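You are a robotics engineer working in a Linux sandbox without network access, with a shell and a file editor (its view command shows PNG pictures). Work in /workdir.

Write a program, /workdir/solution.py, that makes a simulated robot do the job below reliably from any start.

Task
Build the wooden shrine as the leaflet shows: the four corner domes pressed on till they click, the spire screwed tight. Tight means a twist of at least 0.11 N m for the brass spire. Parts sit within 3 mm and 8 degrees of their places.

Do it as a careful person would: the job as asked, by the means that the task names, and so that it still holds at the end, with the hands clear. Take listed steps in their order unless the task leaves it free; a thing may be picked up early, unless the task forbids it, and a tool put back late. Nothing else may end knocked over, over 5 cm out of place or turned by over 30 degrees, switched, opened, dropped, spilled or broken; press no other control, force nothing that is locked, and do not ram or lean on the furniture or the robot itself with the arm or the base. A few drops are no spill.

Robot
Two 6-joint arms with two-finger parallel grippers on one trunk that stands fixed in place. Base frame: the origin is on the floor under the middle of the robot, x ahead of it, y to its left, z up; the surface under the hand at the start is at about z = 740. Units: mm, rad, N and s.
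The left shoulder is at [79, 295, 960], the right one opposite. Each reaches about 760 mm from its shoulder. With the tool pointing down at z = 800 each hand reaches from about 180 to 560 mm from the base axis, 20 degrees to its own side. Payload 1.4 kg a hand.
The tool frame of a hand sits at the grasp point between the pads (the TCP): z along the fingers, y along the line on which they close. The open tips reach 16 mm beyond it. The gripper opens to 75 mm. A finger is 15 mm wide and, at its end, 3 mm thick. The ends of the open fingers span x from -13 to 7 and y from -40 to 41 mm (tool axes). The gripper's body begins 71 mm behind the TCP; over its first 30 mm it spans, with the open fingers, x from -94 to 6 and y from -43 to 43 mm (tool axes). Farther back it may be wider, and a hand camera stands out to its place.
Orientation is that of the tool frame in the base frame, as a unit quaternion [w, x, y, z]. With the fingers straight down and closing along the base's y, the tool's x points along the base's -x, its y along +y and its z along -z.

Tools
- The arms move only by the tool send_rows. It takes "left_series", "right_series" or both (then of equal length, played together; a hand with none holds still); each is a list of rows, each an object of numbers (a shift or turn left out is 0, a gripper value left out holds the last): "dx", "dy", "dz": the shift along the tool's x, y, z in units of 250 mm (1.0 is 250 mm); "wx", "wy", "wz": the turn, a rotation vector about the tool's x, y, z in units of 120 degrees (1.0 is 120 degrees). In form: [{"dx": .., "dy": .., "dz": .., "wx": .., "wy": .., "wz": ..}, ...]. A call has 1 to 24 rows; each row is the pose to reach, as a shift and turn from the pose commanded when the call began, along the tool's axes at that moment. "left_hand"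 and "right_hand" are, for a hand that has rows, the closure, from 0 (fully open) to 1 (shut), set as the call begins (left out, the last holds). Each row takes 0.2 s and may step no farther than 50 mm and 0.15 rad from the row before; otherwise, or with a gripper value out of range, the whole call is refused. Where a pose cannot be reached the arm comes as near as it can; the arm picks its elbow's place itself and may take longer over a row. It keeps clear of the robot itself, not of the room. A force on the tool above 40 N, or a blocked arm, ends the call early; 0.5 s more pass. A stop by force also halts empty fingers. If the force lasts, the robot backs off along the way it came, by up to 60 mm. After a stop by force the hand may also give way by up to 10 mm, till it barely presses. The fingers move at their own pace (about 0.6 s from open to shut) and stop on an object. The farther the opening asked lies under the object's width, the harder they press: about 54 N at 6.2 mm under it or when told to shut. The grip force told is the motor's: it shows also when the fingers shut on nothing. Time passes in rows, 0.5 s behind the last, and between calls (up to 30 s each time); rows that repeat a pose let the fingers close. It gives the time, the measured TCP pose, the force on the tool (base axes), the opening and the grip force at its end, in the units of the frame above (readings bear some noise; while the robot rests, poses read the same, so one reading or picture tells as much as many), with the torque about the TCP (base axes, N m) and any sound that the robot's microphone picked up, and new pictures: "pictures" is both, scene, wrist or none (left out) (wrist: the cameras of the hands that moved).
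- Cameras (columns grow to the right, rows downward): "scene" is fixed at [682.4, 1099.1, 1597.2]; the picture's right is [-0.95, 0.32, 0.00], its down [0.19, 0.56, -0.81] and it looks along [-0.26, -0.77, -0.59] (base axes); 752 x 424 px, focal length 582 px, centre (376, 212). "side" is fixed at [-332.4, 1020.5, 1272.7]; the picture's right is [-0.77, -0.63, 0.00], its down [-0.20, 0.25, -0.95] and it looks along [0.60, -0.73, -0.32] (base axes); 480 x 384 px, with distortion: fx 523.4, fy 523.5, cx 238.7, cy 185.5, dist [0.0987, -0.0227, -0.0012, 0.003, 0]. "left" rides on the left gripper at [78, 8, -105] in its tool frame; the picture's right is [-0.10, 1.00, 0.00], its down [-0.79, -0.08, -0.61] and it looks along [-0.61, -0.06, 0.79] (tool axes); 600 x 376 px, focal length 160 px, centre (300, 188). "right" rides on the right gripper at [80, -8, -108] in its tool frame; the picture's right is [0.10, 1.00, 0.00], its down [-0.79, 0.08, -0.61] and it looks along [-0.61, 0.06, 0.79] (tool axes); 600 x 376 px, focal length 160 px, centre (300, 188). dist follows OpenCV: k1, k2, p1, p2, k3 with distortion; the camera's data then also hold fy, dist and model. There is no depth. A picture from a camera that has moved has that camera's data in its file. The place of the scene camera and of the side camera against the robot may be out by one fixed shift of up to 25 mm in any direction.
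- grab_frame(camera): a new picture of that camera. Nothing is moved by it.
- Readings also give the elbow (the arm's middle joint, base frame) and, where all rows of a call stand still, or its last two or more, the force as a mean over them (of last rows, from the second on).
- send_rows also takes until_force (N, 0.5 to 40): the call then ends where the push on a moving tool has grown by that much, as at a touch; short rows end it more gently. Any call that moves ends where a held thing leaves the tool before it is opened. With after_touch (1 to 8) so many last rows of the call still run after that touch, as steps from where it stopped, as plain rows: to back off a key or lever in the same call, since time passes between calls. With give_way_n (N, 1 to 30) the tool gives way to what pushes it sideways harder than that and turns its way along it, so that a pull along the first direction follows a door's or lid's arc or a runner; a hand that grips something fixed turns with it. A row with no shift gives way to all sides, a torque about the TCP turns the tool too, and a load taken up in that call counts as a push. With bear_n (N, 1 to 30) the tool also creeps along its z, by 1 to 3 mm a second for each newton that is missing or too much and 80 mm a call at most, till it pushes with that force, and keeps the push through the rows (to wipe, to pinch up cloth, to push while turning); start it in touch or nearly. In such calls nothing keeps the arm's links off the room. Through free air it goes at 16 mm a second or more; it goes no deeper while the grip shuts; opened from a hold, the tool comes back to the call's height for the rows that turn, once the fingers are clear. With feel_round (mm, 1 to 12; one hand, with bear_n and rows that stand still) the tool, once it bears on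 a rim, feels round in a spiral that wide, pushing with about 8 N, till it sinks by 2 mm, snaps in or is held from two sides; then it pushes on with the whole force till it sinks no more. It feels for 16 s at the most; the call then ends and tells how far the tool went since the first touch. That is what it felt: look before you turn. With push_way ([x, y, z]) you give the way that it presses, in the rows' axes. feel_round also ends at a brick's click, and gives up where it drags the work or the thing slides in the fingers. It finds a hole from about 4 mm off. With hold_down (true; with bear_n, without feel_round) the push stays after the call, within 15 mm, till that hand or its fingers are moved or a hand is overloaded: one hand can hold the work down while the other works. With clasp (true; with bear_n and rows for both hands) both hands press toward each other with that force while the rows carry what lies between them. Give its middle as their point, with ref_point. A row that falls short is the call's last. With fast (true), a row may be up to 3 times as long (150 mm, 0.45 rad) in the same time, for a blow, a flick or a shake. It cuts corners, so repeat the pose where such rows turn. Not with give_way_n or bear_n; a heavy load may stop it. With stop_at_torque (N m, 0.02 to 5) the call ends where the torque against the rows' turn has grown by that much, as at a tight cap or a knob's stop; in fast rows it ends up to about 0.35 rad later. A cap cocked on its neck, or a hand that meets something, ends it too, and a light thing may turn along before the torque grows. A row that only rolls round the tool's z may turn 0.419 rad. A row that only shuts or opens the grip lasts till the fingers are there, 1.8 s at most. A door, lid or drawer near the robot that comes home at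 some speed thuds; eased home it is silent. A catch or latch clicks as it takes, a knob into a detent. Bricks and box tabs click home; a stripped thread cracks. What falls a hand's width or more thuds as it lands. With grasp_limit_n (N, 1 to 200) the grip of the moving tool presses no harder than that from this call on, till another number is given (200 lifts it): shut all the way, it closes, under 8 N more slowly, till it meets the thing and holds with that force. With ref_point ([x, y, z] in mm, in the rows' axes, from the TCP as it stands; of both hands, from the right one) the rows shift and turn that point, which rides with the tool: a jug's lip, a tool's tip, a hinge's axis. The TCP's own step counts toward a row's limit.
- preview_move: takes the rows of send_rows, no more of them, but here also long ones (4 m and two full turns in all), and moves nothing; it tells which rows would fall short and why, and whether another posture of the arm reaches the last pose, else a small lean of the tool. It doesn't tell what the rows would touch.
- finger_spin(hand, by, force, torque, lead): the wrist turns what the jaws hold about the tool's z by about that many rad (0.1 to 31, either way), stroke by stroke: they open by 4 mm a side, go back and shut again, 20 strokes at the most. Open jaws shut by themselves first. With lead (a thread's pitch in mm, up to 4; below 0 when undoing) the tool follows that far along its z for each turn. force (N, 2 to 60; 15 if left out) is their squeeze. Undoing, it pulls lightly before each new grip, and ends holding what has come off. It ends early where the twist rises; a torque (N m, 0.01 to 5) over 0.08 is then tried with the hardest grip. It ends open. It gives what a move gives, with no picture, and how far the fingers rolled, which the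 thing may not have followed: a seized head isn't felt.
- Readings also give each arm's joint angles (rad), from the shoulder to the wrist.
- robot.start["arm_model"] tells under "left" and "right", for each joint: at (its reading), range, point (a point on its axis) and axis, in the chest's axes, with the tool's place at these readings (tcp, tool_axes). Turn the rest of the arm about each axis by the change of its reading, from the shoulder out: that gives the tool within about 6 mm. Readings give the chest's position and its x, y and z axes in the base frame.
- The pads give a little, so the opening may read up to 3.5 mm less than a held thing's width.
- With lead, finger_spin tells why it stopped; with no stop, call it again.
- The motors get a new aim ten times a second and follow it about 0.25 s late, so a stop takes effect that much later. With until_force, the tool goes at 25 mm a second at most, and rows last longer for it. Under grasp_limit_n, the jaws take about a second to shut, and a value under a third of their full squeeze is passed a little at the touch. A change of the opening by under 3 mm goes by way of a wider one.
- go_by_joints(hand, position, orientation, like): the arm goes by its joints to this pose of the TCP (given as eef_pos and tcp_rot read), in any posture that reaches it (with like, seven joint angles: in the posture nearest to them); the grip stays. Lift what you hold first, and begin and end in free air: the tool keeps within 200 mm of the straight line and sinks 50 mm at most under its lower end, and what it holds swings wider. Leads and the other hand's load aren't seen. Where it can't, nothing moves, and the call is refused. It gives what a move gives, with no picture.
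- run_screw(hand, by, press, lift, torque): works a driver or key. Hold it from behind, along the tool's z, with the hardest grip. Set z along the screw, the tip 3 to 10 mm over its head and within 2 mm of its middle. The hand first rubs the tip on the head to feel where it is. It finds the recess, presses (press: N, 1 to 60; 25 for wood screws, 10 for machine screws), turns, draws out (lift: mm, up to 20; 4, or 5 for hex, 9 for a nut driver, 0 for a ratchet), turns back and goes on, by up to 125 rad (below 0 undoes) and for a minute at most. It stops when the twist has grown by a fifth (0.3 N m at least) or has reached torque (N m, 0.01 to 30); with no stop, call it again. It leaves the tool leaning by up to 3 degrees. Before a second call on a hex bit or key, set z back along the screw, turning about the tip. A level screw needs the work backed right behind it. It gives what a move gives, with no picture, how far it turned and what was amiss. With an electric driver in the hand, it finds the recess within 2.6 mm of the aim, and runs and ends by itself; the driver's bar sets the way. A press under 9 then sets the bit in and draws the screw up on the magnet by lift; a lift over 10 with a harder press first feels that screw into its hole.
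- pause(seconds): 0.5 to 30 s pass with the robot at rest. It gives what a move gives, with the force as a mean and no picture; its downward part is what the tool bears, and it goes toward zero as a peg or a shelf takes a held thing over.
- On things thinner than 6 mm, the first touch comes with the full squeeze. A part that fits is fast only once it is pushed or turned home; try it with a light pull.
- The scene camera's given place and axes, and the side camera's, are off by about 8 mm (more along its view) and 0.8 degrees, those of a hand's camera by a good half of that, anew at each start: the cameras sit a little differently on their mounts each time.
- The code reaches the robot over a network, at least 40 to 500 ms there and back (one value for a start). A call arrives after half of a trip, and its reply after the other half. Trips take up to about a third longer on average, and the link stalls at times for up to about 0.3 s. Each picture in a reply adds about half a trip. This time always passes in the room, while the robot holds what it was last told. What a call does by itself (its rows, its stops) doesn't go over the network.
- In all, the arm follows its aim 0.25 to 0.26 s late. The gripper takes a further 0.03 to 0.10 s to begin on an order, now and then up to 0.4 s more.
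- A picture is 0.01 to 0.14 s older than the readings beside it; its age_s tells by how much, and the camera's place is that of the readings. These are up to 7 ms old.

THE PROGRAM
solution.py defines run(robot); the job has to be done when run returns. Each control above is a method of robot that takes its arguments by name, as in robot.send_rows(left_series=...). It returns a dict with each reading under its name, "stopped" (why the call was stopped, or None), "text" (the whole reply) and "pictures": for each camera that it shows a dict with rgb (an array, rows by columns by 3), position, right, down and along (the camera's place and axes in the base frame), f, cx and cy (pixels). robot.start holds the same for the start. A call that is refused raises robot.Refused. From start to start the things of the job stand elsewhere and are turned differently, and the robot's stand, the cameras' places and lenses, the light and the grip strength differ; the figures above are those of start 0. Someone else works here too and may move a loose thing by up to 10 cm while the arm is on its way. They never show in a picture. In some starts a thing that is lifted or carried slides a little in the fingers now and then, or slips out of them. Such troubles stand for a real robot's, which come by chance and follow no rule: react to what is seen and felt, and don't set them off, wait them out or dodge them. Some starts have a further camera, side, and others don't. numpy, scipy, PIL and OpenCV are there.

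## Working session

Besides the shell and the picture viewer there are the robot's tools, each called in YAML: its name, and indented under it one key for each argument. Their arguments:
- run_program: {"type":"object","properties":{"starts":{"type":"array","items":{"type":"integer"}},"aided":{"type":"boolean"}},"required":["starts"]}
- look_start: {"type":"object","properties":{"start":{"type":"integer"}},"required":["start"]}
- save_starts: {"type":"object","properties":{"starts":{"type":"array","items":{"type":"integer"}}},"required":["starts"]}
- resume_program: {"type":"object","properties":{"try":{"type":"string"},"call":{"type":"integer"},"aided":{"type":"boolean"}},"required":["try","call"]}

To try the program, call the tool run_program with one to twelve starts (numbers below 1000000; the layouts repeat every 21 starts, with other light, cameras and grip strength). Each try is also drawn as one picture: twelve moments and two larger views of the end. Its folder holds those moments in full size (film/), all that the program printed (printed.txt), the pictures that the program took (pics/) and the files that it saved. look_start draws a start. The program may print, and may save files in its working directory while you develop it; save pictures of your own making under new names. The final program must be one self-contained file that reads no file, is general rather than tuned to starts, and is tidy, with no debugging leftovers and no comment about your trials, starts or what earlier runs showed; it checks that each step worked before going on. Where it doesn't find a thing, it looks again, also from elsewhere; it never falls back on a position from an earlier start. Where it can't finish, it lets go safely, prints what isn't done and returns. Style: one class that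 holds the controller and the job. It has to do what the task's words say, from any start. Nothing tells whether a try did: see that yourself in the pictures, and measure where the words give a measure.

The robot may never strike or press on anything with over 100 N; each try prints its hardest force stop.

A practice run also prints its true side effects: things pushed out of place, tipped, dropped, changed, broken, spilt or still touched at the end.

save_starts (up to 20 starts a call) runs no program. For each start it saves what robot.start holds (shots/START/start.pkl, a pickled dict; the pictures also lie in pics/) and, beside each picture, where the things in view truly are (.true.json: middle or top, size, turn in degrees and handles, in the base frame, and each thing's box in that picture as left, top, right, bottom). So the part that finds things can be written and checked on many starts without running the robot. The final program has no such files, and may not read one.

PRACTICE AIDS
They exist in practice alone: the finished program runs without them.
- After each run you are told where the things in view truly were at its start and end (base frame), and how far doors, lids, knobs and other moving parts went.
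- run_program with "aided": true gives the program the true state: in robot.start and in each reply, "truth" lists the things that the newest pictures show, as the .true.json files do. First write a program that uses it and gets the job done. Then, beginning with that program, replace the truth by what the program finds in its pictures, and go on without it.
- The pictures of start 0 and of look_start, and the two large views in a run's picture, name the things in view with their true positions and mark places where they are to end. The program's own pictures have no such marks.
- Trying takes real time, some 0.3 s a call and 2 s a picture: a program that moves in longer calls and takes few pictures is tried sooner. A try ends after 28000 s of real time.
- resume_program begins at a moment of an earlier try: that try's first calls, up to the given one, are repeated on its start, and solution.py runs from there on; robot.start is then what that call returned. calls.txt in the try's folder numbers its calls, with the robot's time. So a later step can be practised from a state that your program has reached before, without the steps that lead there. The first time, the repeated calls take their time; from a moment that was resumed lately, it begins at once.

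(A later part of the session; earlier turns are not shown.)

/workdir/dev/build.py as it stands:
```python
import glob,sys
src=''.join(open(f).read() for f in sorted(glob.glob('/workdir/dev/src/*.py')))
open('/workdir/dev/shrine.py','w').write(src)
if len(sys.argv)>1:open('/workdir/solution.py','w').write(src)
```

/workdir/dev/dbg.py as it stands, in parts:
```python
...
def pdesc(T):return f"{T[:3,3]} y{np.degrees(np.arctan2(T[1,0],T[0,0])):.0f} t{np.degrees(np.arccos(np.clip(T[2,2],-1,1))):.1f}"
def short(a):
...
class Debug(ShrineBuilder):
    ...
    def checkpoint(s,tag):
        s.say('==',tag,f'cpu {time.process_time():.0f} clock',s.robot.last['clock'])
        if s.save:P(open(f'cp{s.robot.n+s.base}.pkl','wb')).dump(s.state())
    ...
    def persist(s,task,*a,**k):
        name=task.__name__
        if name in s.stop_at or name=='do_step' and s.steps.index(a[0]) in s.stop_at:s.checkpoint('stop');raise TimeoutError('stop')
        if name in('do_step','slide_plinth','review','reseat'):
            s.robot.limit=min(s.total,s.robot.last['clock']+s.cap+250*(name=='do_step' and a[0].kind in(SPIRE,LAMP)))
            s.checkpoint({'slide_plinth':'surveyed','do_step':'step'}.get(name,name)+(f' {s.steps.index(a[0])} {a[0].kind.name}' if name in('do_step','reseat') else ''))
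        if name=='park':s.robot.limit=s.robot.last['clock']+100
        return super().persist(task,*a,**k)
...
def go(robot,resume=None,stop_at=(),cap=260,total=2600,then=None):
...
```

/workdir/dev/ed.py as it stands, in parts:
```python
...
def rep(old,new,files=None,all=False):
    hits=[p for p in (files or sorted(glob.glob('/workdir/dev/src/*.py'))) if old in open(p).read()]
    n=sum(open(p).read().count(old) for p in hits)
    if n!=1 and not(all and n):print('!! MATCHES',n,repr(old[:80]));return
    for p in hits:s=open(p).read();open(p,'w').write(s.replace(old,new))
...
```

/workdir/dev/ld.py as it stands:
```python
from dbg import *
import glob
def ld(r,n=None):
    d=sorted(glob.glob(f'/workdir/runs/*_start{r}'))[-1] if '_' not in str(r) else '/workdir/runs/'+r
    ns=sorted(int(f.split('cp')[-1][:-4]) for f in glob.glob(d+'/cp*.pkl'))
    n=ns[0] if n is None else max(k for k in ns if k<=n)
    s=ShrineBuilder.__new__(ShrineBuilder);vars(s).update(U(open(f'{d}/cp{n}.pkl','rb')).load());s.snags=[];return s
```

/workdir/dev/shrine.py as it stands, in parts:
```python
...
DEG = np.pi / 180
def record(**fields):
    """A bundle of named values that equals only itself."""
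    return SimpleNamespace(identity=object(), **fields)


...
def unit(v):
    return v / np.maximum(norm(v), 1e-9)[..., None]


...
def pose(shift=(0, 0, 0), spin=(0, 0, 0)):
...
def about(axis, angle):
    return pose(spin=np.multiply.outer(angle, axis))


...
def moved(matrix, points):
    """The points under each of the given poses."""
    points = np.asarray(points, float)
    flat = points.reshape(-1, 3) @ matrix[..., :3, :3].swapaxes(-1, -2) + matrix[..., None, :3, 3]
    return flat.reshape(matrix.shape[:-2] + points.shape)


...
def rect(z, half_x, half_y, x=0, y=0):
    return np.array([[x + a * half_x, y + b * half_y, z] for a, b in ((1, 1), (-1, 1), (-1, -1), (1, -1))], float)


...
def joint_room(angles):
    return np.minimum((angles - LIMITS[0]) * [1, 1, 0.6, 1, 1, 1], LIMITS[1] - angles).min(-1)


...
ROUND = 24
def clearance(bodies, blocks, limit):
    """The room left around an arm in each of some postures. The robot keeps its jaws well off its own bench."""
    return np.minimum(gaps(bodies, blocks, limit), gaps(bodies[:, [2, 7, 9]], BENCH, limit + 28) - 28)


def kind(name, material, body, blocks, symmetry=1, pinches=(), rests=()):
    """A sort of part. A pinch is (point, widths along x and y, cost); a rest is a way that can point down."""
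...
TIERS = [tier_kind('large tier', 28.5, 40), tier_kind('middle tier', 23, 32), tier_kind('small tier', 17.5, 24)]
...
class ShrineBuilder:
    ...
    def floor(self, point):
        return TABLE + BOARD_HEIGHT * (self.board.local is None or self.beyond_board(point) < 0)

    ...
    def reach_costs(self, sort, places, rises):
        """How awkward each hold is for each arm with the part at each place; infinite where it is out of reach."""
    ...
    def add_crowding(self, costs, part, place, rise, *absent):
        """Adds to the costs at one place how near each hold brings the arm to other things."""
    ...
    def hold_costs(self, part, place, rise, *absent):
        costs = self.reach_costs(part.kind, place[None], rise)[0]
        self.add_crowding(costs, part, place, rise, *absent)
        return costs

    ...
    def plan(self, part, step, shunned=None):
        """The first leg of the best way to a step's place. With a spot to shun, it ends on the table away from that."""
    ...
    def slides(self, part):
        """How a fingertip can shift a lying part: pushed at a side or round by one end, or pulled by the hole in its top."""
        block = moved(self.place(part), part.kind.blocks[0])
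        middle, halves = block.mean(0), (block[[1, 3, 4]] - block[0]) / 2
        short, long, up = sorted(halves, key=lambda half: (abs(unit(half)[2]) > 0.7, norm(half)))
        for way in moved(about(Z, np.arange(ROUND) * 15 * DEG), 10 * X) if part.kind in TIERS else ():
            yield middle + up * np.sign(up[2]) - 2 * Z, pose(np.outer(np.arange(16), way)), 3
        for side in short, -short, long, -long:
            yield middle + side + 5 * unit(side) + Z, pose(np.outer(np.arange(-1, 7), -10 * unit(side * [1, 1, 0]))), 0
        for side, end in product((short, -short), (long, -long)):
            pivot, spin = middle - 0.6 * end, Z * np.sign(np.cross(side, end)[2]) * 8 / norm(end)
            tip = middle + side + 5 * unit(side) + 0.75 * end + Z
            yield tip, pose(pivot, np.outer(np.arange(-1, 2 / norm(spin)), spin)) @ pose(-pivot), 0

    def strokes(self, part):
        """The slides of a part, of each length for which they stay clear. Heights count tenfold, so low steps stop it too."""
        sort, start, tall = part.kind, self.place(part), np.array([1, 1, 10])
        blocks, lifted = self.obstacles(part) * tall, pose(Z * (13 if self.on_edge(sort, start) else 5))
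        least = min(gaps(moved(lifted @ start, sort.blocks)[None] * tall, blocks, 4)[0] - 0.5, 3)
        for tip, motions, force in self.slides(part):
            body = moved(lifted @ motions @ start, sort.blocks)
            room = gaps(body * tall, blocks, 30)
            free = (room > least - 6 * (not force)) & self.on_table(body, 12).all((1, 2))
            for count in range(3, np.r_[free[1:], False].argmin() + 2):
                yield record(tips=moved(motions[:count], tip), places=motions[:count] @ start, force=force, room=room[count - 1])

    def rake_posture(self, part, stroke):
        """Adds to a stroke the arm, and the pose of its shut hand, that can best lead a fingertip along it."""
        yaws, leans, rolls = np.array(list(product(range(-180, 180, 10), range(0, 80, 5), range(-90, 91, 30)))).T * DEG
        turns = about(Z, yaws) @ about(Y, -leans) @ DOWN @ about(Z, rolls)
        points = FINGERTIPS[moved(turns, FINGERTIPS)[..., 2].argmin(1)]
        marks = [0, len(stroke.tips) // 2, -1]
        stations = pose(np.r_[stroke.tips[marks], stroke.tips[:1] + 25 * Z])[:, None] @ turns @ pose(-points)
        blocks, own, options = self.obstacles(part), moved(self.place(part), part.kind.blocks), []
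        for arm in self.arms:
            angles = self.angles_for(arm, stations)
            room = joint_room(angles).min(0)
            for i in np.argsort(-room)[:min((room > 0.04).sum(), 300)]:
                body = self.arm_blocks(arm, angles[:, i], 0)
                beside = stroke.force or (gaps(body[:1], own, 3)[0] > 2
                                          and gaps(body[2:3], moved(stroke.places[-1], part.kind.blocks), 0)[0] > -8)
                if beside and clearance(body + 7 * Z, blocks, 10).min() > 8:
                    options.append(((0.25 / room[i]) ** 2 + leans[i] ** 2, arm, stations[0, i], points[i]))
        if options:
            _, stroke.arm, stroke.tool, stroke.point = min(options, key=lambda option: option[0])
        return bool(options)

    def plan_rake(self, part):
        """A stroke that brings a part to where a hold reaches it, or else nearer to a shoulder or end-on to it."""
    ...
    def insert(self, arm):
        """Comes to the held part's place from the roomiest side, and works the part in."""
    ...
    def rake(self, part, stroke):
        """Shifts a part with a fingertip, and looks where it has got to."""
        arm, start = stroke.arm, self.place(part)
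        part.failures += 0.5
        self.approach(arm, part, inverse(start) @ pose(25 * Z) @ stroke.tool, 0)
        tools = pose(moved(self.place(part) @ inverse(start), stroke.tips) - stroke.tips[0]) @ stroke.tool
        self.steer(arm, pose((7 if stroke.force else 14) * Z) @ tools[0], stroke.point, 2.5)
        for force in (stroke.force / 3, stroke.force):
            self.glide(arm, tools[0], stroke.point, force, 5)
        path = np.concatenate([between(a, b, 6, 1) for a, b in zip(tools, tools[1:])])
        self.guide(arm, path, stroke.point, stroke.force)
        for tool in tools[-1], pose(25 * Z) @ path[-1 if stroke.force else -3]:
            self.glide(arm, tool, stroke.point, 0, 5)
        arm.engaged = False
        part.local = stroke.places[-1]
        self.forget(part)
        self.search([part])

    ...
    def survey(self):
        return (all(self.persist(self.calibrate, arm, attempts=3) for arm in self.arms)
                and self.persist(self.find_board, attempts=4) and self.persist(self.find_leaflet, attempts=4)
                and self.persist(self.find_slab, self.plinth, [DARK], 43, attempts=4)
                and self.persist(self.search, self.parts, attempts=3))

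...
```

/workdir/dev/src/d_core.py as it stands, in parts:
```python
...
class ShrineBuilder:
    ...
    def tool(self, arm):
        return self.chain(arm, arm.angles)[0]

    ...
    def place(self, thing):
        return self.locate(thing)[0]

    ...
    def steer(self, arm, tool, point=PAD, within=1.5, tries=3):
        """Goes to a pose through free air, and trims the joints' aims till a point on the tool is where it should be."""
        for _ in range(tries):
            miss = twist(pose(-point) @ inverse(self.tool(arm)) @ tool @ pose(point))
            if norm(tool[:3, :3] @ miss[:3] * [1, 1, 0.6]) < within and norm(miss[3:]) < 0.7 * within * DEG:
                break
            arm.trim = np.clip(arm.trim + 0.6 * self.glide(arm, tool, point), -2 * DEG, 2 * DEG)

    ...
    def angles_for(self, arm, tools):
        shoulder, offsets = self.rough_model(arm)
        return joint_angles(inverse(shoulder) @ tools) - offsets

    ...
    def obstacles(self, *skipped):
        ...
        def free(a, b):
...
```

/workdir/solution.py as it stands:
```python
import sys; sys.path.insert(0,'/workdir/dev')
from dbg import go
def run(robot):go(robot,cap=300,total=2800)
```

```bash
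cd /workdir/dev; python3 tr.py 99 682 693 large | cut -c1-170;  python3 tr.py 99 618 626 large | cut -c1-170; python3 tr.py 99 651 658 large | cut -c1-170; sed -n 205,262p src/a_geometry.py
```

```text
682 14 [668.9 231.1 781.9] [-0.  -0.2 -3.3] lag [-0.   0.5 -0.1 -0.5  0.  -0.3] F [-0.5  0.9  1.9]  [713. 262. 750.   0.]
684 2 [665.6 229.4 766.1] [ 0.2 -0.1 -2.9] lag [-0.   0.5 -0.1 -0.5  0.  -0.4] F [ 5.  -1.4 -3.1]  [713. 262. 750.   0.]
685 3 [668.1 230.4 752.8] [ 1.7  0.4 -0.7] lag [ 0.1  0.4 -0.2 -0.7 -0.3 -0.2] F [-3.2  0.5  1.6]  [713. 262. 750.   0.]
686 1 [668.2 229.1 754.1] [-0.2  0.3 -1.5] lag [ 0.   0.2  0.  -0.3  0.  -0. ] F [ 3.1 -1.4 -1.8]  [713. 262. 750.   0.]
687 21 [750.7 239.2 757.4] [-0.9  3.  -5.6] lag [ 0.4  0.6 -0.6  0.9 -0.5 -0.3] F [-6.  -0.2  1.9]  [719. 262. 750.   0.]
688 1 [751.  239.3 757.7] [-1.2  3.1 -5.4] lag [ 0.3  0.6 -0.5  0.7 -0.1 -0.1] F [-3.6  0.6  0.8]  [719. 262. 750.   0.]
689 5 [742.2 235.5 775.2] [ 0.7 -1.   5.3] lag [-0.2 -0.5 -0.1  0.5  0.4 -0.1] F [ 5.7 -0.2 -1.1]  [718. 263. 750.   0.]
690 13 [635.8 333.6 877.8] [0.1 1.8 4.7] lag [ 0.2 -0.4 -0.2  0.3 -0.3 -0.1] F [-0.9 -0.3 -2. ]  [715. 265. 750.   0.]
692 10 [640.  225.8 880.7] [-0.3 -1.2 -0.5] lag [-0.3  0.1  0.2 -0.3  0.8  0.3] F [-3.7  2.   0.2]  [715. 265. 750.   0.]
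618 2 [764.  289.5 765.4] [3.3 0.8 1.3] lag [ 0.1  0.6 -0.9 -0.6 -0.3 -0.4] F [-3.4  0.7  1.7]  [774. 290. 750.   0.]
619 1 [767.4 287.2 769.2] [ 1.4  1.8 -1. ] lag [ 0.2  0.5 -0.6 -0.2 -0.1 -0.1] F [ 0.1 -0.3  2.6]  [774. 290. 750.   0.]
620 2 [765.5 287.6 759.5] [ -3.1   4.6 -12. ] lag [ 0.3  1.2 -0.9  1.2  0.1  0.3] F [-10.7   0.7   4.5]  [774. 290. 750.   0.]
621 1 [765.8 288.3 759.8] [-16.6   4.7 -37. ] lag [0.3 2.  0.2 3.2 0.  0.2] F [7.3 0.  0.6]  [774. 290. 750.   0.]
622 18 [695.  232.1 740. ] [ -7.4  -5.1 -10. ] lag [-0.4  0.1  0.3  1.9 -0.5  0.3] F [ 2.8  1.4 -0.1]  [771. 287. 750.   0.]
623 5 [703.3 224.  756.5] [ 4.5 -0.9  9.3] lag [ 0.1 -0.5 -0.2 -0.7 -0.3 -0.4] F [ 1.1 -0.1 -1.6]  [771. 287. 750.   0.]
624 6 [704.  225.7 782. ] [1.  1.5 4.6] lag [ 0.1 -0.6 -0.1  0.6 -0.  -0.4] F [ 2.3  0.1 -2.3]  [771. 287. 750.   0.]
625 13 [633.9 267.1 894.4] [0.6 1.1 6.5] lag [ 0.2 -0.6 -0.2  0.2 -0.3 -0. ] F [6.4 0.6 0.3]  [771. 287. 750.   0.]
651 2 [758.7 290.1 768.4] [ 2.7 -1.   1. ] lag [-0.1  0.6 -1.1  0.2  0.2  0.1] F [-1.6  0.5  1.5]  [768. 284. 750.   0.]
652 1 [761.9 292.1 772. ] [-0.1 -1.9 -2.8] lag [-0.2  0.4 -0.2 -0.2  0.1 -0.1] F [10.7  0.  -3.3]  [768. 284. 750.   0.]
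653 2 [760.2 288.9 763.3] [ -6.   -0.7 -15.4] lag [ 0.   1.1 -0.3  1.3 -0.2 -0.1] F [-11.3   1.4   4.4]  [768. 284. 750.   0.]
654 1 [759.7 291.3 762.6] [-17.5   0.1 -36.6] lag [ 0.   2.1 -0.1  3.6  0.  -0.5] F [-4.7  1.2  4. ]  [768. 284. 750.   0.]
655 14 [702.8 259.3 762.3] [-19.9  -4.3 -28.8] lag [-0.4  0.8  0.9  4.3 -0.3 -0.6] F [4.6 1.  0. ]  [716. 261. 750.   0.]
656 1 [702.8 257.2 763.8] [-0.8 -5.1  1.8] lag [-0.5 -0.4 -0.2  1.1  0.  -0.2] F [ 2.8  0.3 -4. ]  [716. 259. 750.   0.]
657 5 [699.  254.2 783.5] [ 1.6 -0.8  5.3] lag [-0.  -0.4 -0.2  0.2 -0.1 -0.2] F [ 3.6  0.  -2.2]  [716. 259. 750.   0.]
658 18 [630.6 288.  896.1] [0.6 1.8 5. ] lag [ 0.2 -0.4 -0.3  0.3 -0.  -0.2] F [-10.   -1.5  -2.5]  [716. 259. 750.   0.]
    return result


# The arm as built. Poses are taken from its shoulder, angles in the order of its six joints.

LINKS = np.array([[0, 0, 0], [20, 0, 0], [0, 0, 264], [245, 0, 60], [0, 0, -74], [0, 0, 0]], float)
AXES = np.array([Z, Y, Y, Y, X, Z])
FLANGE = pose((-44, 0, -166.3)) @ DOWN
LIMITS = np.array([[-2.0, -1.0, -1.17, -3.106, -1.535, -2.059], [2.0, 2.059, 1.483, -0.035, 1.535, 2.059]])
LINK_WEIGHTS = np.array([0, 14.4, 9.6, 4.6, 3.9, 6.9])
LINK_MIDDLES = np.array([[0, 0, 0], [0, 0, 132], [122, 0, 30], [50, 0, -59], [0, 0, 0], [-10, 0, -65]], float)
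PAD, EYE = np.array([1.0, 0, 10]), np.array([79, 0, -106])
FOREARM = corners(box(GRIPPER, 25, 95, 125, 38, 155))
WRIST = corners(box(GRIPPER, -105, 30, 62, 36, 28))
BERTHS = corners(box(GRIPPER, 0, 320, 60, 60)), corners(box(GRIPPER, -45, 100, 120, 62, 60))
RAIL = box(GRIPPER, -88, -58, 51, 46, -44)
PALM = (box(GRIPPER, -101, -70, 50, 43, -44) + box(GRIPPER, -200, -101, 33, 33, -44)
        + box(GRIPPER, -128, -108, 42, 8, 30) + box(GRIPPER, -132, -98, 17, 22, 85))


def fingers(opening):
    def ring(z, back, thickness, side):
        return rect(z, (7 - back) / 2, thickness / 2, (7 + back) / 2, side * (opening + thickness) / 2)

    return [slab for side in (1, -1) for slab in loft(
        GRIPPER, ring(16, -3, 3, side), ring(-31, -51, 17.5, side))
        + loft(GRIPPER, ring(-31, -90, 17.5, side), ring(-70, -92, 33, side))]


FINGERTIPS = rect(16, 5, 3, 2)


def link_frames(angles):
    frames = [np.eye(4)]
    for i in range(6):
        frames.append(frames[-1] @ pose(LINKS[i], np.multiply.outer(angles[..., i], AXES[i])))
    return frames[1:] + [frames[-1] @ FLANGE]


def joint_angles(tool):
    """Inverse kinematics. A pose out of reach gives an elbow angle beyond its limit."""
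    wrist = tool @ inverse(FLANGE)
    swing = np.arctan2(wrist[..., 1, 3], wrist[..., 0, 3])
    wrist = about(Z, -swing) @ wrist
    pitch = np.arctan2(wrist[..., 0, 2], wrist[..., 2, 2])
    out = wrist[..., 0, 3] - LINKS[1, 0] - LINKS[4, 2] * np.sin(pitch)
    up = wrist[..., 2, 3] - LINKS[4, 2] * np.cos(pitch)
    upper, fore = norm(LINKS[2:4])
    bend = np.arccos(np.clip((out ** 2 + up ** 2 - upper ** 2 - fore ** 2) / (2 * upper * fore), -1, 0.989))
    shoulder = np.arctan2(out, up) - np.arctan2(fore * np.sin(bend), upper + fore * np.cos(bend))
    elbow = bend - np.arctan2(LINKS[3, 0], LINKS[3, 2])
    return np.stack([swing, shoulder, elbow, pitch - shoulder - elbow, np.arcsin(np.clip(-wrist[..., 1, 2], -1, 1)),
                     np.arctan2(wrist[..., 1, 0], wrist[..., 1, 1])], -1)


def joint_room(angles):
    return np.minimum((angles - LIMITS[0]) * [1, 1, 0.6, 1, 1, 1], LIMITS[1] - angles).min(-1)
```

```bash
cd /workdir/dev; cat ed.py | head -40; python3 - <<'E'
from ed import *
rep("FINGERTIPS = rect(16, 5, 3, 2)","FINGERTIPS = rect(16, 3, 3, 2)")
rep("""        for way in moved(about(Z, np.arange(ROUND) * 15 * DEG), 10 * X) if part.kind in TIERS else ():
            yield middle + up * np.sign(up[2]) - 2 * Z, pose(np.outer(np.arange(16), way)), 3
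        for side in short, -short, long, -long:
            yield middle + side + 5 * unit(side) + Z, pose(""","""        top, low = middle + up * np.sign(up[2]), middle - up * np.sign(up[2]) + 6 * Z
        for way in moved(about(Z, np.arange(ROUND) * 15 * DEG), 10 * X) if part.kind in TIERS else ():
            yield top - 0.25 * way - 2 * Z, pose(np.outer(np.arange(16), way)), 3
        for side in short, -short, long, -long:
            yield low + side + 5 * unit(side), pose(""")
rep("tip = middle + side + 5 * unit(side) + 0.75 * end + Z","tip = low + side + 5 * unit(side) + 0.7 * end")
rep("range(-90, 91, 30)))).T * DEG","range(-105, 106, 30)))).T * DEG")
rep("""        blocks, own, options = self.obstacles(part), moved(self.place(part), part.kind.blocks), []
        for arm in self.arms:
            angles = self.angles_for(arm, stations)
            room = joint_room(angles).min(0)
            for i in np.argsort(-room)[:min((room > 0.04).sum(), 300)]:""","""        blocks, own, options = self.obstacles(part), moved(self.place(part), part.kind.blocks), []
        for arm in self.arms:
            angles = self.angles_for(arm, stations)
            room = joint_room(angles).min(0)
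            costs = (0.13 / room.clip(0.01)) ** 2 + 4 * leans ** 2 - turns[:, :3, 0] @ (2 * unit(stroke.tips[-1] - stroke.tips[0]) - 2 * Z)
            for i in np.argsort(costs)[:min((room > 0.04).sum(), 300)]:""")
rep("options.append(((0.25 / room[i]) ** 2 + leans[i] ** 2, arm, stations[0, i], points[i]))","options.append((costs[i], arm, stations[0, i], points[i]))\n                    break")
E
python3 build.py; cat t3.py
```

```text
import glob
def rep(old,new,files=None,all=False):
    hits=[p for p in (files or sorted(glob.glob('/workdir/dev/src/*.py'))) if old in open(p).read()]
    n=sum(open(p).read().count(old) for p in hits)
    if n!=1 and not(all and n):print('!! MATCHES',n,repr(old[:80]));return
    for p in hits:s=open(p).read();open(p,'w').write(s.replace(old,new))
def fn(text):
    """replace whole functions/methods by name; '# after X' first line inserts a new one"""
    import re
    for blk in re.split(r'\n@@\n',text.strip('\n')):
        after=None
        if blk.startswith('# after '):after,blk=blk.split('\n',1);after=after[8:]
        delete=blk.startswith('# delete ')
        name=blk[9:].strip() if delete else after or re.search(r'def (\w+)',blk).group(1)
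        for p in sorted(glob.glob('/workdir/dev/src/*.py')):
            L=open(p).read().split('\n')
            I=[i for i,l in enumerate(L) if re.match(rf'(    )?def {name}\(',l)]
            if I:
                i=I[0];ind=len(L[i])-len(L[i].lstrip());j=i+1
                while j<len(L) and(not L[j].strip() or len(L[j])-len(L[j].lstrip())>ind):j+=1
                while not L[j-1].strip():j-=1
                if L[i-1].strip()=='@staticmethod':i-=1
                gap=['']*(1 if ind else 2)
                if delete:L[i-len(gap):j]=[]
                elif after:L[j:j]=gap+blk.split('\n')
                else:L[i:j]=blk.split('\n')
                open(p,'w').write('\n'.join(L));break
        else:print('!! NO FUNCTION',name)
from ld import *
for r,n,i in (('78',630,15),('69',608,16),('73',612,15),('32',520,15)):
    s=ld(r,n);p=s.parts[i]
    for t in s.things:vars(t).setdefault('haunts',[])
    print(r,pdesc(p.local))
    for k in range(4):
        t=time.time();st=s.plan_rake(p);print('  ',short(st),round(time.time()-t,1))
        if not st:break
        p.local=st.places[-1];l=s.plan(p,s.steps[i]);print('  ',short(l))
        if l:break
```

```bash
cd /workdir/dev; python3 - <<'E'
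from ed import *
rep("range(-105, 106, 30)))).T * DEG","range(-90, 91, 15)))).T * DEG")
E
python3 build.py; cat > t3.py <<'E'
from ld import *
for r,n,i in (('99',614,15),('104',577,15)):
    s=ld(r,n);p=s.parts[i]
    print(r,pdesc(p.local))
    for k in range(4):
        t=time.time();st=s.plan_rake(p);print('  ',short(st),round(time.time()-t,1),st and 'room %.2f'%joint_room(s.angles_for(st.arm,st.tool)),st and st.tool[:3,0]*10)
        if not st:break
        p.local=st.places[-1];l=s.plan(p,s.steps[i]);print('  ',short(l))
        if l:break
E
python3 t3.py 2>&1 | cut -c1-220; for s in 88 94 95; do grep plan_rake /workdir/runs/032_*start$s/out.txt | cut -c1-200; done
```

```text
99 [781.3 287.5 740.1] y7 t0.1
   left [772.6 290.3 771.5] y-98 t125.0 F3 [783.2 289.3 758.1] [719.5 225.6 758.1] [717.7 223.8 740.1] y7 t0.1 0.9 room 0.14 [-1.3 -9.  -4.1]
   None
   left [669.2 200.1 761.2] y-82 t140.0 F0 [677.2 198.7 746.2] [735.8 189.4 746.2] [734.  233.  740.1] y53 t0.1 1.9 room 0.32 [ 1.4 -9.8 -1.7]
   None
   left [735.9 282.5 760.6] y-133 t130.0 F0 [744.1 279.7 746. ] [702.9 254.7 746. ] [729.1 219.7 740.1] y87 t0.1 0.4 room 0.18 [-5.7 -6.2 -5.4]
   <left w57 c22.9 last=False [410.6 191.6 749. ] y108 t0.0 lean40>
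104 [720.6 260.5 740.1] y5 t0.0
   left [715.6 259.5 773.4] y-159 t135.0 F3 [723.  261.1 758.1] [665.  245.6 758.1] [662.6 244.9 740.1] y5 t0.0 4.1 room 0.24 [-6.8 -2.6 -6.8]
   None
   None 4.6 None None
246 plan_rake lamp5 -> None
725 plan_rake large tier15 -> left [655.2 282.8 773.2] y-90 t145.0 F3 [661.9 275.8 758.3] [640.7 297.  758.3] [640.7 297.  740.3] y81 t0.3
566 plan_rake large tier15 -> left [670.1 359.1 766.3] y180 t135.0 F0 [676.5 362.1 750. ] [617.7 376.8 750. ] [615.1 330.9 745.7] y46 t11.2
```

```bash
cd /workdir/dev; cat > t6.py <<'E'
from ld import *
s=ld('104',577);p=s.parts[15]
print(pdesc(s.board.local),pdesc(s.leaflet.local),pdesc(s.plinth.local))
st=s.plan_rake(p);p.local=st.places[-1]
S=list(s.strokes(p));print(len(S))
c=s.reach_costs(p.kind,np.array([k.places[-1] for k in S]),20)
for i in np.nonzero(np.isfinite(c.min((1,2))))[0]:
    c0=c[i].min();s.add_crowding(c[i],p,S[i].places[-1],20)
    print(S[i].force,S[i].tips[0],S[i].tips[-1],pdesc(S[i].places[-1]),round(c0,1),round(c[i].min(),1),s.rake_posture(p,S[i]))
E
python3 t6.py 2>&1 | cut -c1-200 | head -30; grep -n -A28 "^def gaps" src/a_geometry.py
```

```text
[453.9 -14.8 739.2] y-1 t0.3 [649.8 -37.5 743.7] y4 t1.7 [482.7 -15.2 748.3] y-1 t0.3
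163
0 [621.5 220.7 746.1] [655.5 207.2 746.1] [671.7 247.7 740.1] y28 t0.0 4.2 inf False
0 [621.5 220.7 746.1] [667.8 207.4 746.1] [675.7 250.4 740.1] y40 t0.0 0.9 inf False
0 [621.5 220.7 746.1] [679.9 210.1 746.1] [679.1 253.8 740.1] y51 t0.0 0.6 inf False
0 [621.5 220.7 746.1] [691.2 215.2 746.1] [681.7 257.8 740.1] y63 t0.0 0.5 5.4 False
0 [621.5 220.7 746.1] [701.2 222.4 746.1] [683.5 262.3 740.1] y74 t0.0 0.5 1.3 False
0 [621.5 220.7 746.1] [709.6 231.4 746.1] [684.3 267.  740.1] y86 t0.0 0.5 1.2 False
0 [621.5 220.7 746.1] [716.1 241.9 746.1] [684.2 271.8 740.1] y97 t0.0 0.5 1.2 False
0 [621.5 220.7 746.1] [720.3 253.5 746.1] [683.2 276.4 740.1] y108 t0.0 0.5 1.3 False
0 [617.8 261.2 746.2] [673.2 282.3 746.2] [680.4 239.3 740.1] y-41 t0.0 5.6 inf False
0 [617.8 261.2 746.2] [685.2 279.5 746.2] [683.8 235.8 740.1] y-52 t0.0 1.1 inf False
0 [617.8 261.2 746.2] [696.4 274.3 746.2] [686.3 231.8 740.1] y-63 t0.0 0.7 inf False
0 [617.8 261.2 746.2] [706.3 266.9 746.2] [688.  227.3 740.1] y-75 t0.0 0.6 inf False
0 [617.8 261.2 746.2] [714.6 257.8 746.2] [688.8 222.6 740.1] y-86 t0.0 0.5 inf False
0 [617.8 261.2 746.2] [720.9 247.2 746.2] [688.6 217.8 740.1] y-98 t0.0 0.5 inf False
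191:def gaps(movers, blocks, limit):
192-    """For each set of moving blocks, its least distance to the fixed ones (by separating axes)."""
193-    result = np.full(len(movers), float(limit))
194-    low, high = movers.min(2)[:, :, None], movers.max(2)[:, :, None]
195-    near = ((low < blocks.max(1) + limit) & (high > blocks.min(1) - limit)).all(-1)
196-    case, mover, block = np.nonzero(near)
197-    first, second = np.triu_indices(12, 1)
198-    for start in range(0, len(case), 1000):
199-        chunk = slice(start, start + 1000)
200-        a, b = movers[case[chunk], mover[chunk]], blocks[block[chunk]]
201-        runs = np.concatenate([c[:, [1, 3, 4, 5, 6, 7]] - c[:, [0, 0, 0, 1, 2, 3]] for c in (a, b)], 1)
202-        axes = unit(np.cross(runs[:, first], runs[:, second]) + 1e-6).swapaxes(1, 2)
203-        a, b = a @ axes, b @ axes
204-        np.minimum.at(result, case[chunk], np.maximum(a.min(1) - b.max(1), b.min(1) - a.max(1)).max(1))
205-    return result
206-
207-
208-# The arm as built. Poses are taken from its shoulder, angles in the order of its six joints.
209-
210-LINKS = np.array([[0, 0, 0], [20, 0, 0], [0, 0, 264], [245, 0, 60], [0, 0, -74], [0, 0, 0]], float)
211-AXES = np.array([Z, Y, Y, Y, X, Z])
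212-FLANGE = pose((-44, 0, -166.3)) @ DOWN
213-LIMITS = np.array([[-2.0, -1.0, -1.17, -3.106, -1.535, -2.059], [2.0, 2.059, 1.483, -0.035, 1.535, 2.059]])
214-LINK_WEIGHTS = np.array([0, 14.4, 9.6, 4.6, 3.9, 6.9])
215-LINK_MIDDLES = np.array([[0, 0, 0], [0, 0, 132], [122, 0, 30], [50, 0, -59], [0, 0, 0], [-10, 0, -65]], float)
216-PAD, EYE = np.array([1.0, 0, 10]), np.array([79, 0, -106])
217-FOREARM = corners(box(GRIPPER, 25, 95, 125, 38, 155))
218-WRIST = corners(box(GRIPPER, -105, 30, 62, 36, 28))
219-BERTHS = corners(box(GRIPPER, 0, 320, 60, 60)), corners(box(GRIPPER, -45, 100, 120, 62, 60))
```

```bash
cd /workdir/dev; python3 - <<'E'
from ed import *
rep("if beside and clearance(body + 7 * Z, blocks, 10).min() > 8:","body[:, 6::2] += 12 * Z\n                if beside and clearance(body, blocks, 10).min() > 8:")
rep("""            for count in range(3, np.r_[free[1:], False].argmin() + 2):
                yield record(tips=moved(motions[:count], tip), places""","""            tips = moved(motions, tip)
            tips[:, 2] = np.maximum(tips[:, 2], self.floor(tips) + 5)
            for count in range(3, np.r_[free[1:], False].argmin() + 2):
                yield record(tips=tips[:count], places""")
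rep("self.steer(arm, pose((7 if stroke.force else 14) * Z) @ tools[0], stroke.point, 2.5)","self.steer(arm, pose((7 if stroke.force else 18) * Z) @ tools[0], stroke.point, 1.5)")
E
python3 build.py; python3 t3.py 2>&1 | cut -c1-220
cat > /workdir/solution.py <<'E'
import sys; sys.path.insert(0,'/workdir/dev')
from dbg import *
def then(b):
    b.survey();b.robot.limit=b.robot.last['clock']+200
    p=b.parts[15];st=record(base=None,goal=pose((400,200,749)),depth=0);n=0
    while n<6 and not np.isfinite(b.hold_costs(p,b.place(p),20).min()):
        n+=1;b.checkpoint('rake');b.persist(b.make_room,p,attempts=2)
    print('rakes',n)
def run(robot):go(robot,then=then)
E
```

```text
99 [781.3 287.5 740.1] y7 t0.1
   left [772.6 290.3 771.5] y-98 t125.0 F3 [783.2 289.3 758.1] [719.5 225.6 758.1] [717.7 223.8 740.1] y7 t0.1 0.7 room 0.14 [-1.3 -9.  -4.1]
   None
   left [667.3 201.7 759.7] y60 t130.0 F0 [677.2 198.7 746.2] [756.8 202.1 746.2] [738.2 241.6 740.1] y75 t0.1 0.2 room 0.35 [ 4.9  8.5 -2. ]
   None
   left [731.3 240.3 772.2] y170 t130.0 F3 [740.7 241.7 758.1] [720.7 241.7 758.1] [718.2 241.6 740.1] y75 t0.1 0.6 room 0.21 [-6.3  1.1 -7.7]
   <left w57 c17.0 last=False [444.1 165.1 749. ] y105 t0.0 lean40>
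104 [720.6 260.5 740.1] y5 t0.0
   left [715.6 259.5 773.4] y-159 t135.0 F3 [723.  261.1 758.1] [665.  245.6 758.1] [662.6 244.9 740.1] y5 t0.0 3.4 room 0.24 [-6.8 -2.6 -6.8]
   None
   left [615.3 223.8 761.7] y64 t140.0 F0 [621.5 220.7 746.1] [709.6 231.4 746.1] [684.3 267.  740.1] y86 t0.0 0.3 room 0.37 [ 4.2  8.5 -3.2]
   <left w57 c14.2 last=False [352.7 150.  749. ] y127 t0.0 lean40>
```

run_program:
  starts: [15,36,57,99,20,104]
  aided: true

```text
start 15: the program ran to its end; ended at 288 s after 130 calls; force stops 0; side effects: none; picture: runs/033_start15/film.png
truly, at the start (base frame, mm): shrine plinth middle [529.0, -10.0, 766.0], turned -90.0 degrees; red shrine seat middle [385.0, -60.0, 762.0], turned -4.0 degrees; fretted back screen middle [545.0, -310.0, 808.0], turned -90.0 degrees; side railing middle [470.0, -201.0, 776.0], turned -90.0 degrees; small shrine lamp middle [511.0, -442.0, 758.0], turned 180.0 degrees; side railing middle [470.0, -309.0, 776.0], turned -90.0 degrees; small shrine lamp middle [307.0, -164.0, 750.0], turned -88.0 degrees; shrine pillar middle [625.0, -227.0, 827.0], turned -90.0 degrees; shrine pillar middle [625.0, -279.0, 827.0], turned -90.0 degrees; shrine pillar middle [625.0, -331.0, 827.0], turned -90.0 degrees; shrine pillar middle [625.0, -383.0, 827.0], turned -90.0 degrees; shrine roof middle [570.0, 195.0, 791.0], turned -90.0 degrees; large tower tier middle [774.0, 290.0, 750.0], turned 97.0 degrees; middle tower tier middle [359.0, 309.0, 759.0], turned -22.0 degrees; small tower tier middle [389.0, 20.0, 759.0], turned -152.0 degrees; brass arch crest middle [545.0, -185.0, 772.0], turned -90.0 degrees
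truly, at the end (base frame, mm): shrine plinth middle [579.0, -2.0, 766.0], turned -91.0 degrees; red shrine seat middle [385.0, -60.0, 762.0], turned -4.0 degrees; fretted back screen middle [545.0, -310.0, 808.0], turned -90.0 degrees; side railing middle [470.0, -201.0, 776.0], turned -90.0 degrees; small shrine lamp middle [511.0, -442.0, 758.0], turned 180.0 degrees; side railing middle [470.0, -309.0, 776.0], turned -90.0 degrees; small shrine lamp middle [307.0, -164.0, 750.0], turned -88.0 degrees; shrine pillar middle [625.0, -227.0, 827.0], turned -90.0 degrees; shrine pillar middle [625.0, -279.0, 827.0], turned -90.0 degrees; shrine pillar middle [625.0, -331.0, 827.0], turned -90.0 degrees; shrine pillar middle [625.0, -383.0, 827.0], turned -90.0 degrees; shrine roof middle [570.0, 195.0, 791.0], turned -90.0 degrees; large tower tier middle [715.0, 234.0, 750.0], turned 98.0 degrees; middle tower tier middle [359.0, 309.0, 759.0], turned -22.0 degrees; small tower tier middle [389.0, 20.0, 759.0], turned -152.0 degrees; brass arch crest middle [545.0, -185.0, 772.0], turned -90.0 degrees
cate(thing)[0]
           ~~~~~~~~~~~^^^^^^^
  File "/workdir/dev/shrine.py", line 703, in locate
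    place = place @ thing.local
            ~~~~~~^~~~~~~~~~~~~
ValueError: matmul: Input operand 1 does not have enough dimensions (has 0, gufunc core with signature (n?,k),(k,m?)->(n?,m?) requires 1)

0 0 94

start 36: the program ran to its end; ended at 300 s after 122 calls; force stops 0; side effects: none; picture: runs/033_start36/film.png
truly, at the start (base frame, mm): shrine plinth middle [529.0, -10.0, 766.0], turned -90.0 degrees; red shrine seat middle [385.0, -60.0, 762.0], turned -4.0 degrees; fretted back screen middle [545.0, -310.0, 808.0], turned -90.0 degrees; side railing middle [470.0, -201.0, 776.0], turned -90.0 degrees; small shrine lamp middle [511.0, -442.0, 758.0], turned 180.0 degrees; side railing middle [470.0, -309.0, 776.0], turned -90.0 degrees; small shrine lamp middle [306.0, -164.0, 750.0], turned -88.0 degrees; shrine pillar middle [625.0, -227.0, 827.0], turned -90.0 degrees; shrine pillar middle [625.0, -279.0, 827.0], turned -90.0 degrees; shrine pillar middle [625.0, -331.0, 827.0], turned -90.0 degrees; shrine pillar middle [625.0, -383.0, 827.0], turned -90.0 degrees; shrine roof middle [570.0, 195.0, 791.0], turned -90.0 degrees; large tower tier middle [774.0, 289.0, 750.0], turned 97.0 degrees; middle tower tier middle [359.0, 309.0, 759.0], turned -22.0 degrees; small tower tier middle [389.0, 20.0, 759.0], turned -152.0 degrees; brass arch crest middle [545.0, -185.0, 772.0], turned -90.0 degrees
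truly, at the end (base frame, mm): shrine plinth middle [529.0, -10.0, 766.0], turned -90.0 degrees; red shrine seat middle [385.0, -60.0, 762.0], turned -4.0 degrees; fretted back screen middle [545.0, -310.0, 808.0], turned -90.0 degrees; side railing middle [470.0, -201.0, 776.0], turned -90.0 degrees; small shrine lamp middle [511.0, -442.0, 758.0], turned 180.0 degrees; side railing middle [470.0, -309.0, 776.0], turned -90.0 degrees; small shrine lamp middle [306.0, -164.0, 750.0], turned -88.0 degrees; shrine pillar middle [625.0, -227.0, 827.0], turned -90.0 degrees; shrine pillar middle [625.0, -279.0, 827.0], turned -90.0 degrees; shrine pillar middle [625.0, -331.0, 827.0], turned -90.0 degrees; shrine pillar middle [625.0, -383.0, 827.0], turned -90.0 degrees; shrine roof middle [570.0, 195.0, 791.0], turned -90.0 degrees; large tower tier middle [719.0, 233.0, 750.0], turned 96.0 degrees; middle tower tier middle [359.0, 309.0, 759.0], turned -22.0 degrees; small tower tier middle [389.0, 20.0, 759.0], turned -152.0 degrees; brass arch crest middle [545.0, -185.0, 772.0], turned -90.0 degrees
cate(thing)[0]
           ~~~~~~~~~~~^^^^^^^
  File "/workdir/dev/shrine.py", line 703, in locate
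    place = place @ thing.local
            ~~~~~~^~~~~~~~~~~~~
ValueError: matmul: Input operand 1 does not have enough dimensions (has 0, gufunc core with signature (n?,k),(k,m?)->(n?,m?) requires 1)

0 0 89

start 57: the program ran to its end; ended at 290 s after 119 calls; force stops 0; side effects: none; picture: runs/033_start57/film.png
truly, at the start (base frame, mm): shrine plinth middle [529.0, -10.0, 766.0], turned -90.0 degrees; red shrine seat middle [385.0, -60.0, 762.0], turned -4.0 degrees; fretted back screen middle [545.0, -310.0, 808.0], turned -90.0 degrees; side railing middle [470.0, -201.0, 776.0], turned -90.0 degrees; small shrine lamp middle [511.0, -442.0, 758.0], turned 180.0 degrees; side railing middle [470.0, -309.0, 776.0], turned -90.0 degrees; small shrine lamp middle [306.0, -164.0, 750.0], turned -88.0 degrees; shrine pillar middle [625.0, -227.0, 827.0], turned -90.0 degrees; shrine pillar middle [625.0, -279.0, 827.0], turned -90.0 degrees; shrine pillar middle [625.0, -331.0, 827.0], turned -90.0 degrees; shrine pillar middle [625.0, -383.0, 827.0], turned -90.0 degrees; shrine roof middle [570.0, 195.0, 791.0], turned -90.0 degrees; large tower tier middle [774.0, 289.0, 750.0], turned 97.0 degrees; middle tower tier middle [359.0, 309.0, 759.0], turned -22.0 degrees; small tower tier middle [389.0, 20.0, 759.0], turned -152.0 degrees; brass arch crest middle [545.0, -185.0, 772.0], turned -90.0 degrees
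truly, at the end (base frame, mm): shrine plinth middle [529.0, -10.0, 766.0], turned -90.0 degrees; red shrine seat middle [385.0, -60.0, 762.0], turned -4.0 degrees; fretted back screen middle [545.0, -310.0, 808.0], turned -90.0 degrees; side railing middle [470.0, -201.0, 776.0], turned -90.0 degrees; small shrine lamp middle [511.0, -442.0, 758.0], turned 180.0 degrees; side railing middle [470.0, -309.0, 776.0], turned -90.0 degrees; small shrine lamp middle [306.0, -164.0, 750.0], turned -88.0 degrees; shrine pillar middle [625.0, -227.0, 827.0], turned -90.0 degrees; shrine pillar middle [625.0, -279.0, 827.0], turned -90.0 degrees; shrine pillar middle [625.0, -331.0, 827.0], turned -90.0 degrees; shrine pillar middle [625.0, -383.0, 827.0], turned -90.0 degrees; shrine roof middle [570.0, 195.0, 791.0], turned -90.0 degrees; large tower tier middle [716.0, 232.0, 750.0], turned 96.0 degrees; middle tower tier middle [359.0, 309.0, 759.0], turned -22.0 degrees; small tower tier middle [389.0, 20.0, 759.0], turned -152.0 degrees; brass arch crest middle [545.0, -185.0, 772.0], turned -90.0 degrees
cate(thing)[0]
           ~~~~~~~~~~~^^^^^^^
  File "/workdir/dev/shrine.py", line 703, in locate
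    place = place @ thing.local
            ~~~~~~^~~~~~~~~~~~~
ValueError: matmul: Input operand 1 does not have enough dimensions (has 0, gufunc core with signature (n?,k),(k,m?)->(n?,m?) requires 1)

0 0 102

start 99: the program ran to its end; ended at 286 s after 125 calls; force stops 0; side effects: none; picture: runs/033_start99/film.png
truly, at the start (base frame, mm): shrine plinth middle [529.0, -10.0, 766.0], turned -90.0 degrees; red shrine seat middle [385.0, -60.0, 762.0], turned -4.0 degrees; fretted back screen middle [545.0, -310.0, 808.0], turned -90.0 degrees; side railing middle [470.0, -201.0, 776.0], turned -90.0 degrees; small shrine lamp middle [511.0, -442.0, 758.0], turned 180.0 degrees; side railing middle [470.0, -309.0, 776.0], turned -90.0 degrees; small shrine lamp middle [307.0, -164.0, 750.0], turned -88.0 degrees; shrine pillar middle [625.0, -227.0, 827.0], turned -90.0 degrees; shrine pillar middle [625.0, -279.0, 827.0], turned -90.0 degrees; shrine pillar middle [625.0, -331.0, 827.0], turned -90.0 degrees; shrine pillar middle [625.0, -383.0, 827.0], turned -90.0 degrees; shrine roof middle [570.0, 195.0, 791.0], turned -90.0 degrees; large tower tier middle [774.0, 290.0, 750.0], turned 97.0 degrees; middle tower tier middle [359.0, 309.0, 759.0], turned -22.0 degrees; small tower tier middle [389.0, 20.0, 759.0], turned -152.0 degrees; brass arch crest middle [545.0, -185.0, 772.0], turned -90.0 degrees
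truly, at the end (base frame, mm): shrine plinth middle [529.0, -10.0, 766.0], turned -90.0 degrees; red shrine seat middle [385.0, -60.0, 762.0], turned -4.0 degrees; fretted back screen middle [545.0, -310.0, 808.0], turned -90.0 degrees; side railing middle [470.0, -201.0, 776.0], turned -90.0 degrees; small shrine lamp middle [511.0, -442.0, 758.0], turned 180.0 degrees; side railing middle [470.0, -309.0, 776.0], turned -90.0 degrees; small shrine lamp middle [307.0, -164.0, 750.0], turned -88.0 degrees; shrine pillar middle [625.0, -227.0, 827.0], turned -90.0 degrees; shrine pillar middle [625.0, -279.0, 827.0], turned -90.0 degrees; shrine pillar middle [625.0, -331.0, 827.0], turned -90.0 degrees; shrine pillar middle [625.0, -383.0, 827.0], turned -90.0 degrees; shrine roof middle [570.0, 195.0, 791.0], turned -90.0 degrees; large tower tier middle [713.0, 233.0, 750.0], turned 97.0 degrees; middle tower tier middle [359.0, 309.0, 759.0], turned -22.0 degrees; small tower tier middle [389.0, 20.0, 759.0], turned -152.0 degrees; brass arch crest middle [545.0, -185.0, 772.0], turned -90.0 degrees
cate(thing)[0]
           ~~~~~~~~~~~^^^^^^^
  File "/workdir/dev/shrine.py", line 703, in locate
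    place = place @ thing.local
            ~~~~~~^~~~~~~~~~~~~
ValueError: matmul: Input operand 1 does not have enough dimensions (has 0, gufunc core with signature (n?,k),(k,m?)->(n?,m?) requires 1)

0 0 90

start 20: the program ran to its end; ended at 334 s after 130 calls; force stops 0; side effects: none; picture: runs/033_start20/film.png
truly, at the start (base frame, mm): shrine plinth middle [479.0, -10.0, 766.0], turned -90.0 degrees; red shrine seat middle [266.0, 150.0, 758.0], turned -30.0 degrees; fretted back screen middle [495.0, -310.0, 808.0], turned -90.0 degrees; side railing middle [420.0, -201.0, 776.0], turned -90.0 degrees; small shrine lamp middle [559.0, -175.0, 767.0], turned 106.0 degrees; side railing middle [420.0, -309.0, 776.0], turned -90.0 degrees; small shrine lamp middle [410.0, -428.0, 758.0], turned 44.0 degrees; shrine pillar middle [575.0, -227.0, 827.0], turned -90.0 degrees; shrine pillar middle [575.0, -279.0, 827.0], turned -90.0 degrees; shrine pillar middle [575.0, -331.0, 827.0], turned -90.0 degrees; shrine pillar middle [575.0, -383.0, 827.0], turned -90.0 degrees; shrine roof middle [520.0, 195.0, 791.0], turned -90.0 degrees; large tower tier middle [715.0, 269.0, 750.0], turned -84.0 degrees; middle tower tier middle [360.0, 316.0, 759.0], turned -2.0 degrees; small tower tier middle [344.0, -29.0, 759.0], turned 152.0 degrees; brass arch crest middle [495.0, -185.0, 772.0], turned -90.0 degrees
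truly, at the end (base frame, mm): shrine plinth middle [479.0, -10.0, 766.0], turned -90.0 degrees; red shrine seat middle [266.0, 150.0, 758.0], turned -30.0 degrees; fretted back screen middle [495.0, -310.0, 808.0], turned -90.0 degrees; side railing middle [420.0, -201.0, 776.0], turned -90.0 degrees; small shrine lamp middle [559.0, -175.0, 767.0], turned 106.0 degrees; side railing middle [420.0, -309.0, 776.0], turned -90.0 degrees; small shrine lamp middle [410.0, -428.0, 758.0], turned 44.0 degrees; shrine pillar middle [575.0, -227.0, 827.0], turned -90.0 degrees; shrine pillar middle [575.0, -279.0, 827.0], turned -90.0 degrees; shrine pillar middle [575.0, -331.0, 827.0], turned -90.0 degrees; shrine pillar middle [575.0, -383.0, 827.0], turned -90.0 degrees; shrine roof middle [520.0, 195.0, 791.0], turned -90.0 degrees; large tower tier middle [682.0, 268.0, 750.0], turned -38.0 degrees; middle tower tier middle [360.0, 316.0, 759.0], turned -2.0 degrees; small tower tier middle [344.0, -29.0, 759.0], turned 152.0 degrees; brass arch crest middle [495.0, -185.0, 772.0], turned -90.0 degrees
rakes 2
0 0 105

start 104: the program ran to its end; ended at 287 s after 130 calls; force stops 0; side effects: none; picture: runs/033_start104/film.png
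truly, at the start (base frame, mm): shrine plinth middle [479.0, -10.0, 766.0], turned -90.0 degrees; red shrine seat middle [266.0, 150.0, 758.0], turned -30.0 degrees; fretted back screen middle [495.0, -310.0, 808.0], turned -90.0 degrees; side railing middle [420.0, -201.0, 776.0], turned -90.0 degrees; small shrine lamp middle [559.0, -175.0, 767.0], turned 106.0 degrees; side railing middle [420.0, -309.0, 776.0], turned -90.0 degrees; small shrine lamp middle [410.0, -428.0, 758.0], turned 44.0 degrees; shrine pillar middle [575.0, -227.0, 827.0], turned -90.0 degrees; shrine pillar middle [575.0, -279.0, 827.0], turned -90.0 degrees; shrine pillar middle [575.0, -331.0, 827.0], turned -90.0 degrees; shrine pillar middle [575.0, -383.0, 827.0], turned -90.0 degrees; shrine roof middle [520.0, 195.0, 791.0], turned -90.0 degrees; large tower tier middle [715.0, 269.0, 750.0], turned -84.0 degrees; middle tower tier middle [360.0, 316.0, 759.0], turned -2.0 degrees; small tower tier middle [344.0, -29.0, 759.0], turned 152.0 degrees; brass arch crest middle [495.0, -185.0, 772.0], turned -90.0 degrees
truly, at the end (base frame, mm): shrine plinth middle [479.0, -10.0, 766.0], turned -90.0 degrees; red shrine seat middle [266.0, 150.0, 758.0], turned -30.0 degrees; fretted back screen middle [495.0, -310.0, 808.0], turned -90.0 degrees; side railing middle [420.0, -201.0, 776.0], turned -90.0 degrees; small shrine lamp middle [559.0, -175.0, 767.0], turned 106.0 degrees; side railing middle [420.0, -309.0, 776.0], turned -90.0 degrees; small shrine lamp middle [410.0, -428.0, 758.0], turned 44.0 degrees; shrine pillar middle [575.0, -227.0, 827.0], turned -90.0 degrees; shrine pillar middle [575.0, -279.0, 827.0], turned -90.0 degrees; shrine pillar middle [575.0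, -331.0, 827.0], turned -90.0 degrees; shrine pillar middle [575.0, -383.0, 827.0], turned -90.0 degrees; shrine roof middle [520.0, 195.0, 791.0], turned -90.0 degrees; large tower tier middle [691.0, 273.0, 750.0], turned -29.0 degrees; middle tower tier middle [360.0, 316.0, 759.0], turned -2.0 degrees; small tower tier middle [344.0, -29.0, 759.0], turned 152.0 degrees; brass arch crest middle [495.0, -185.0, 772.0], turned -90.0 degrees
rakes 2
0 0 86
```

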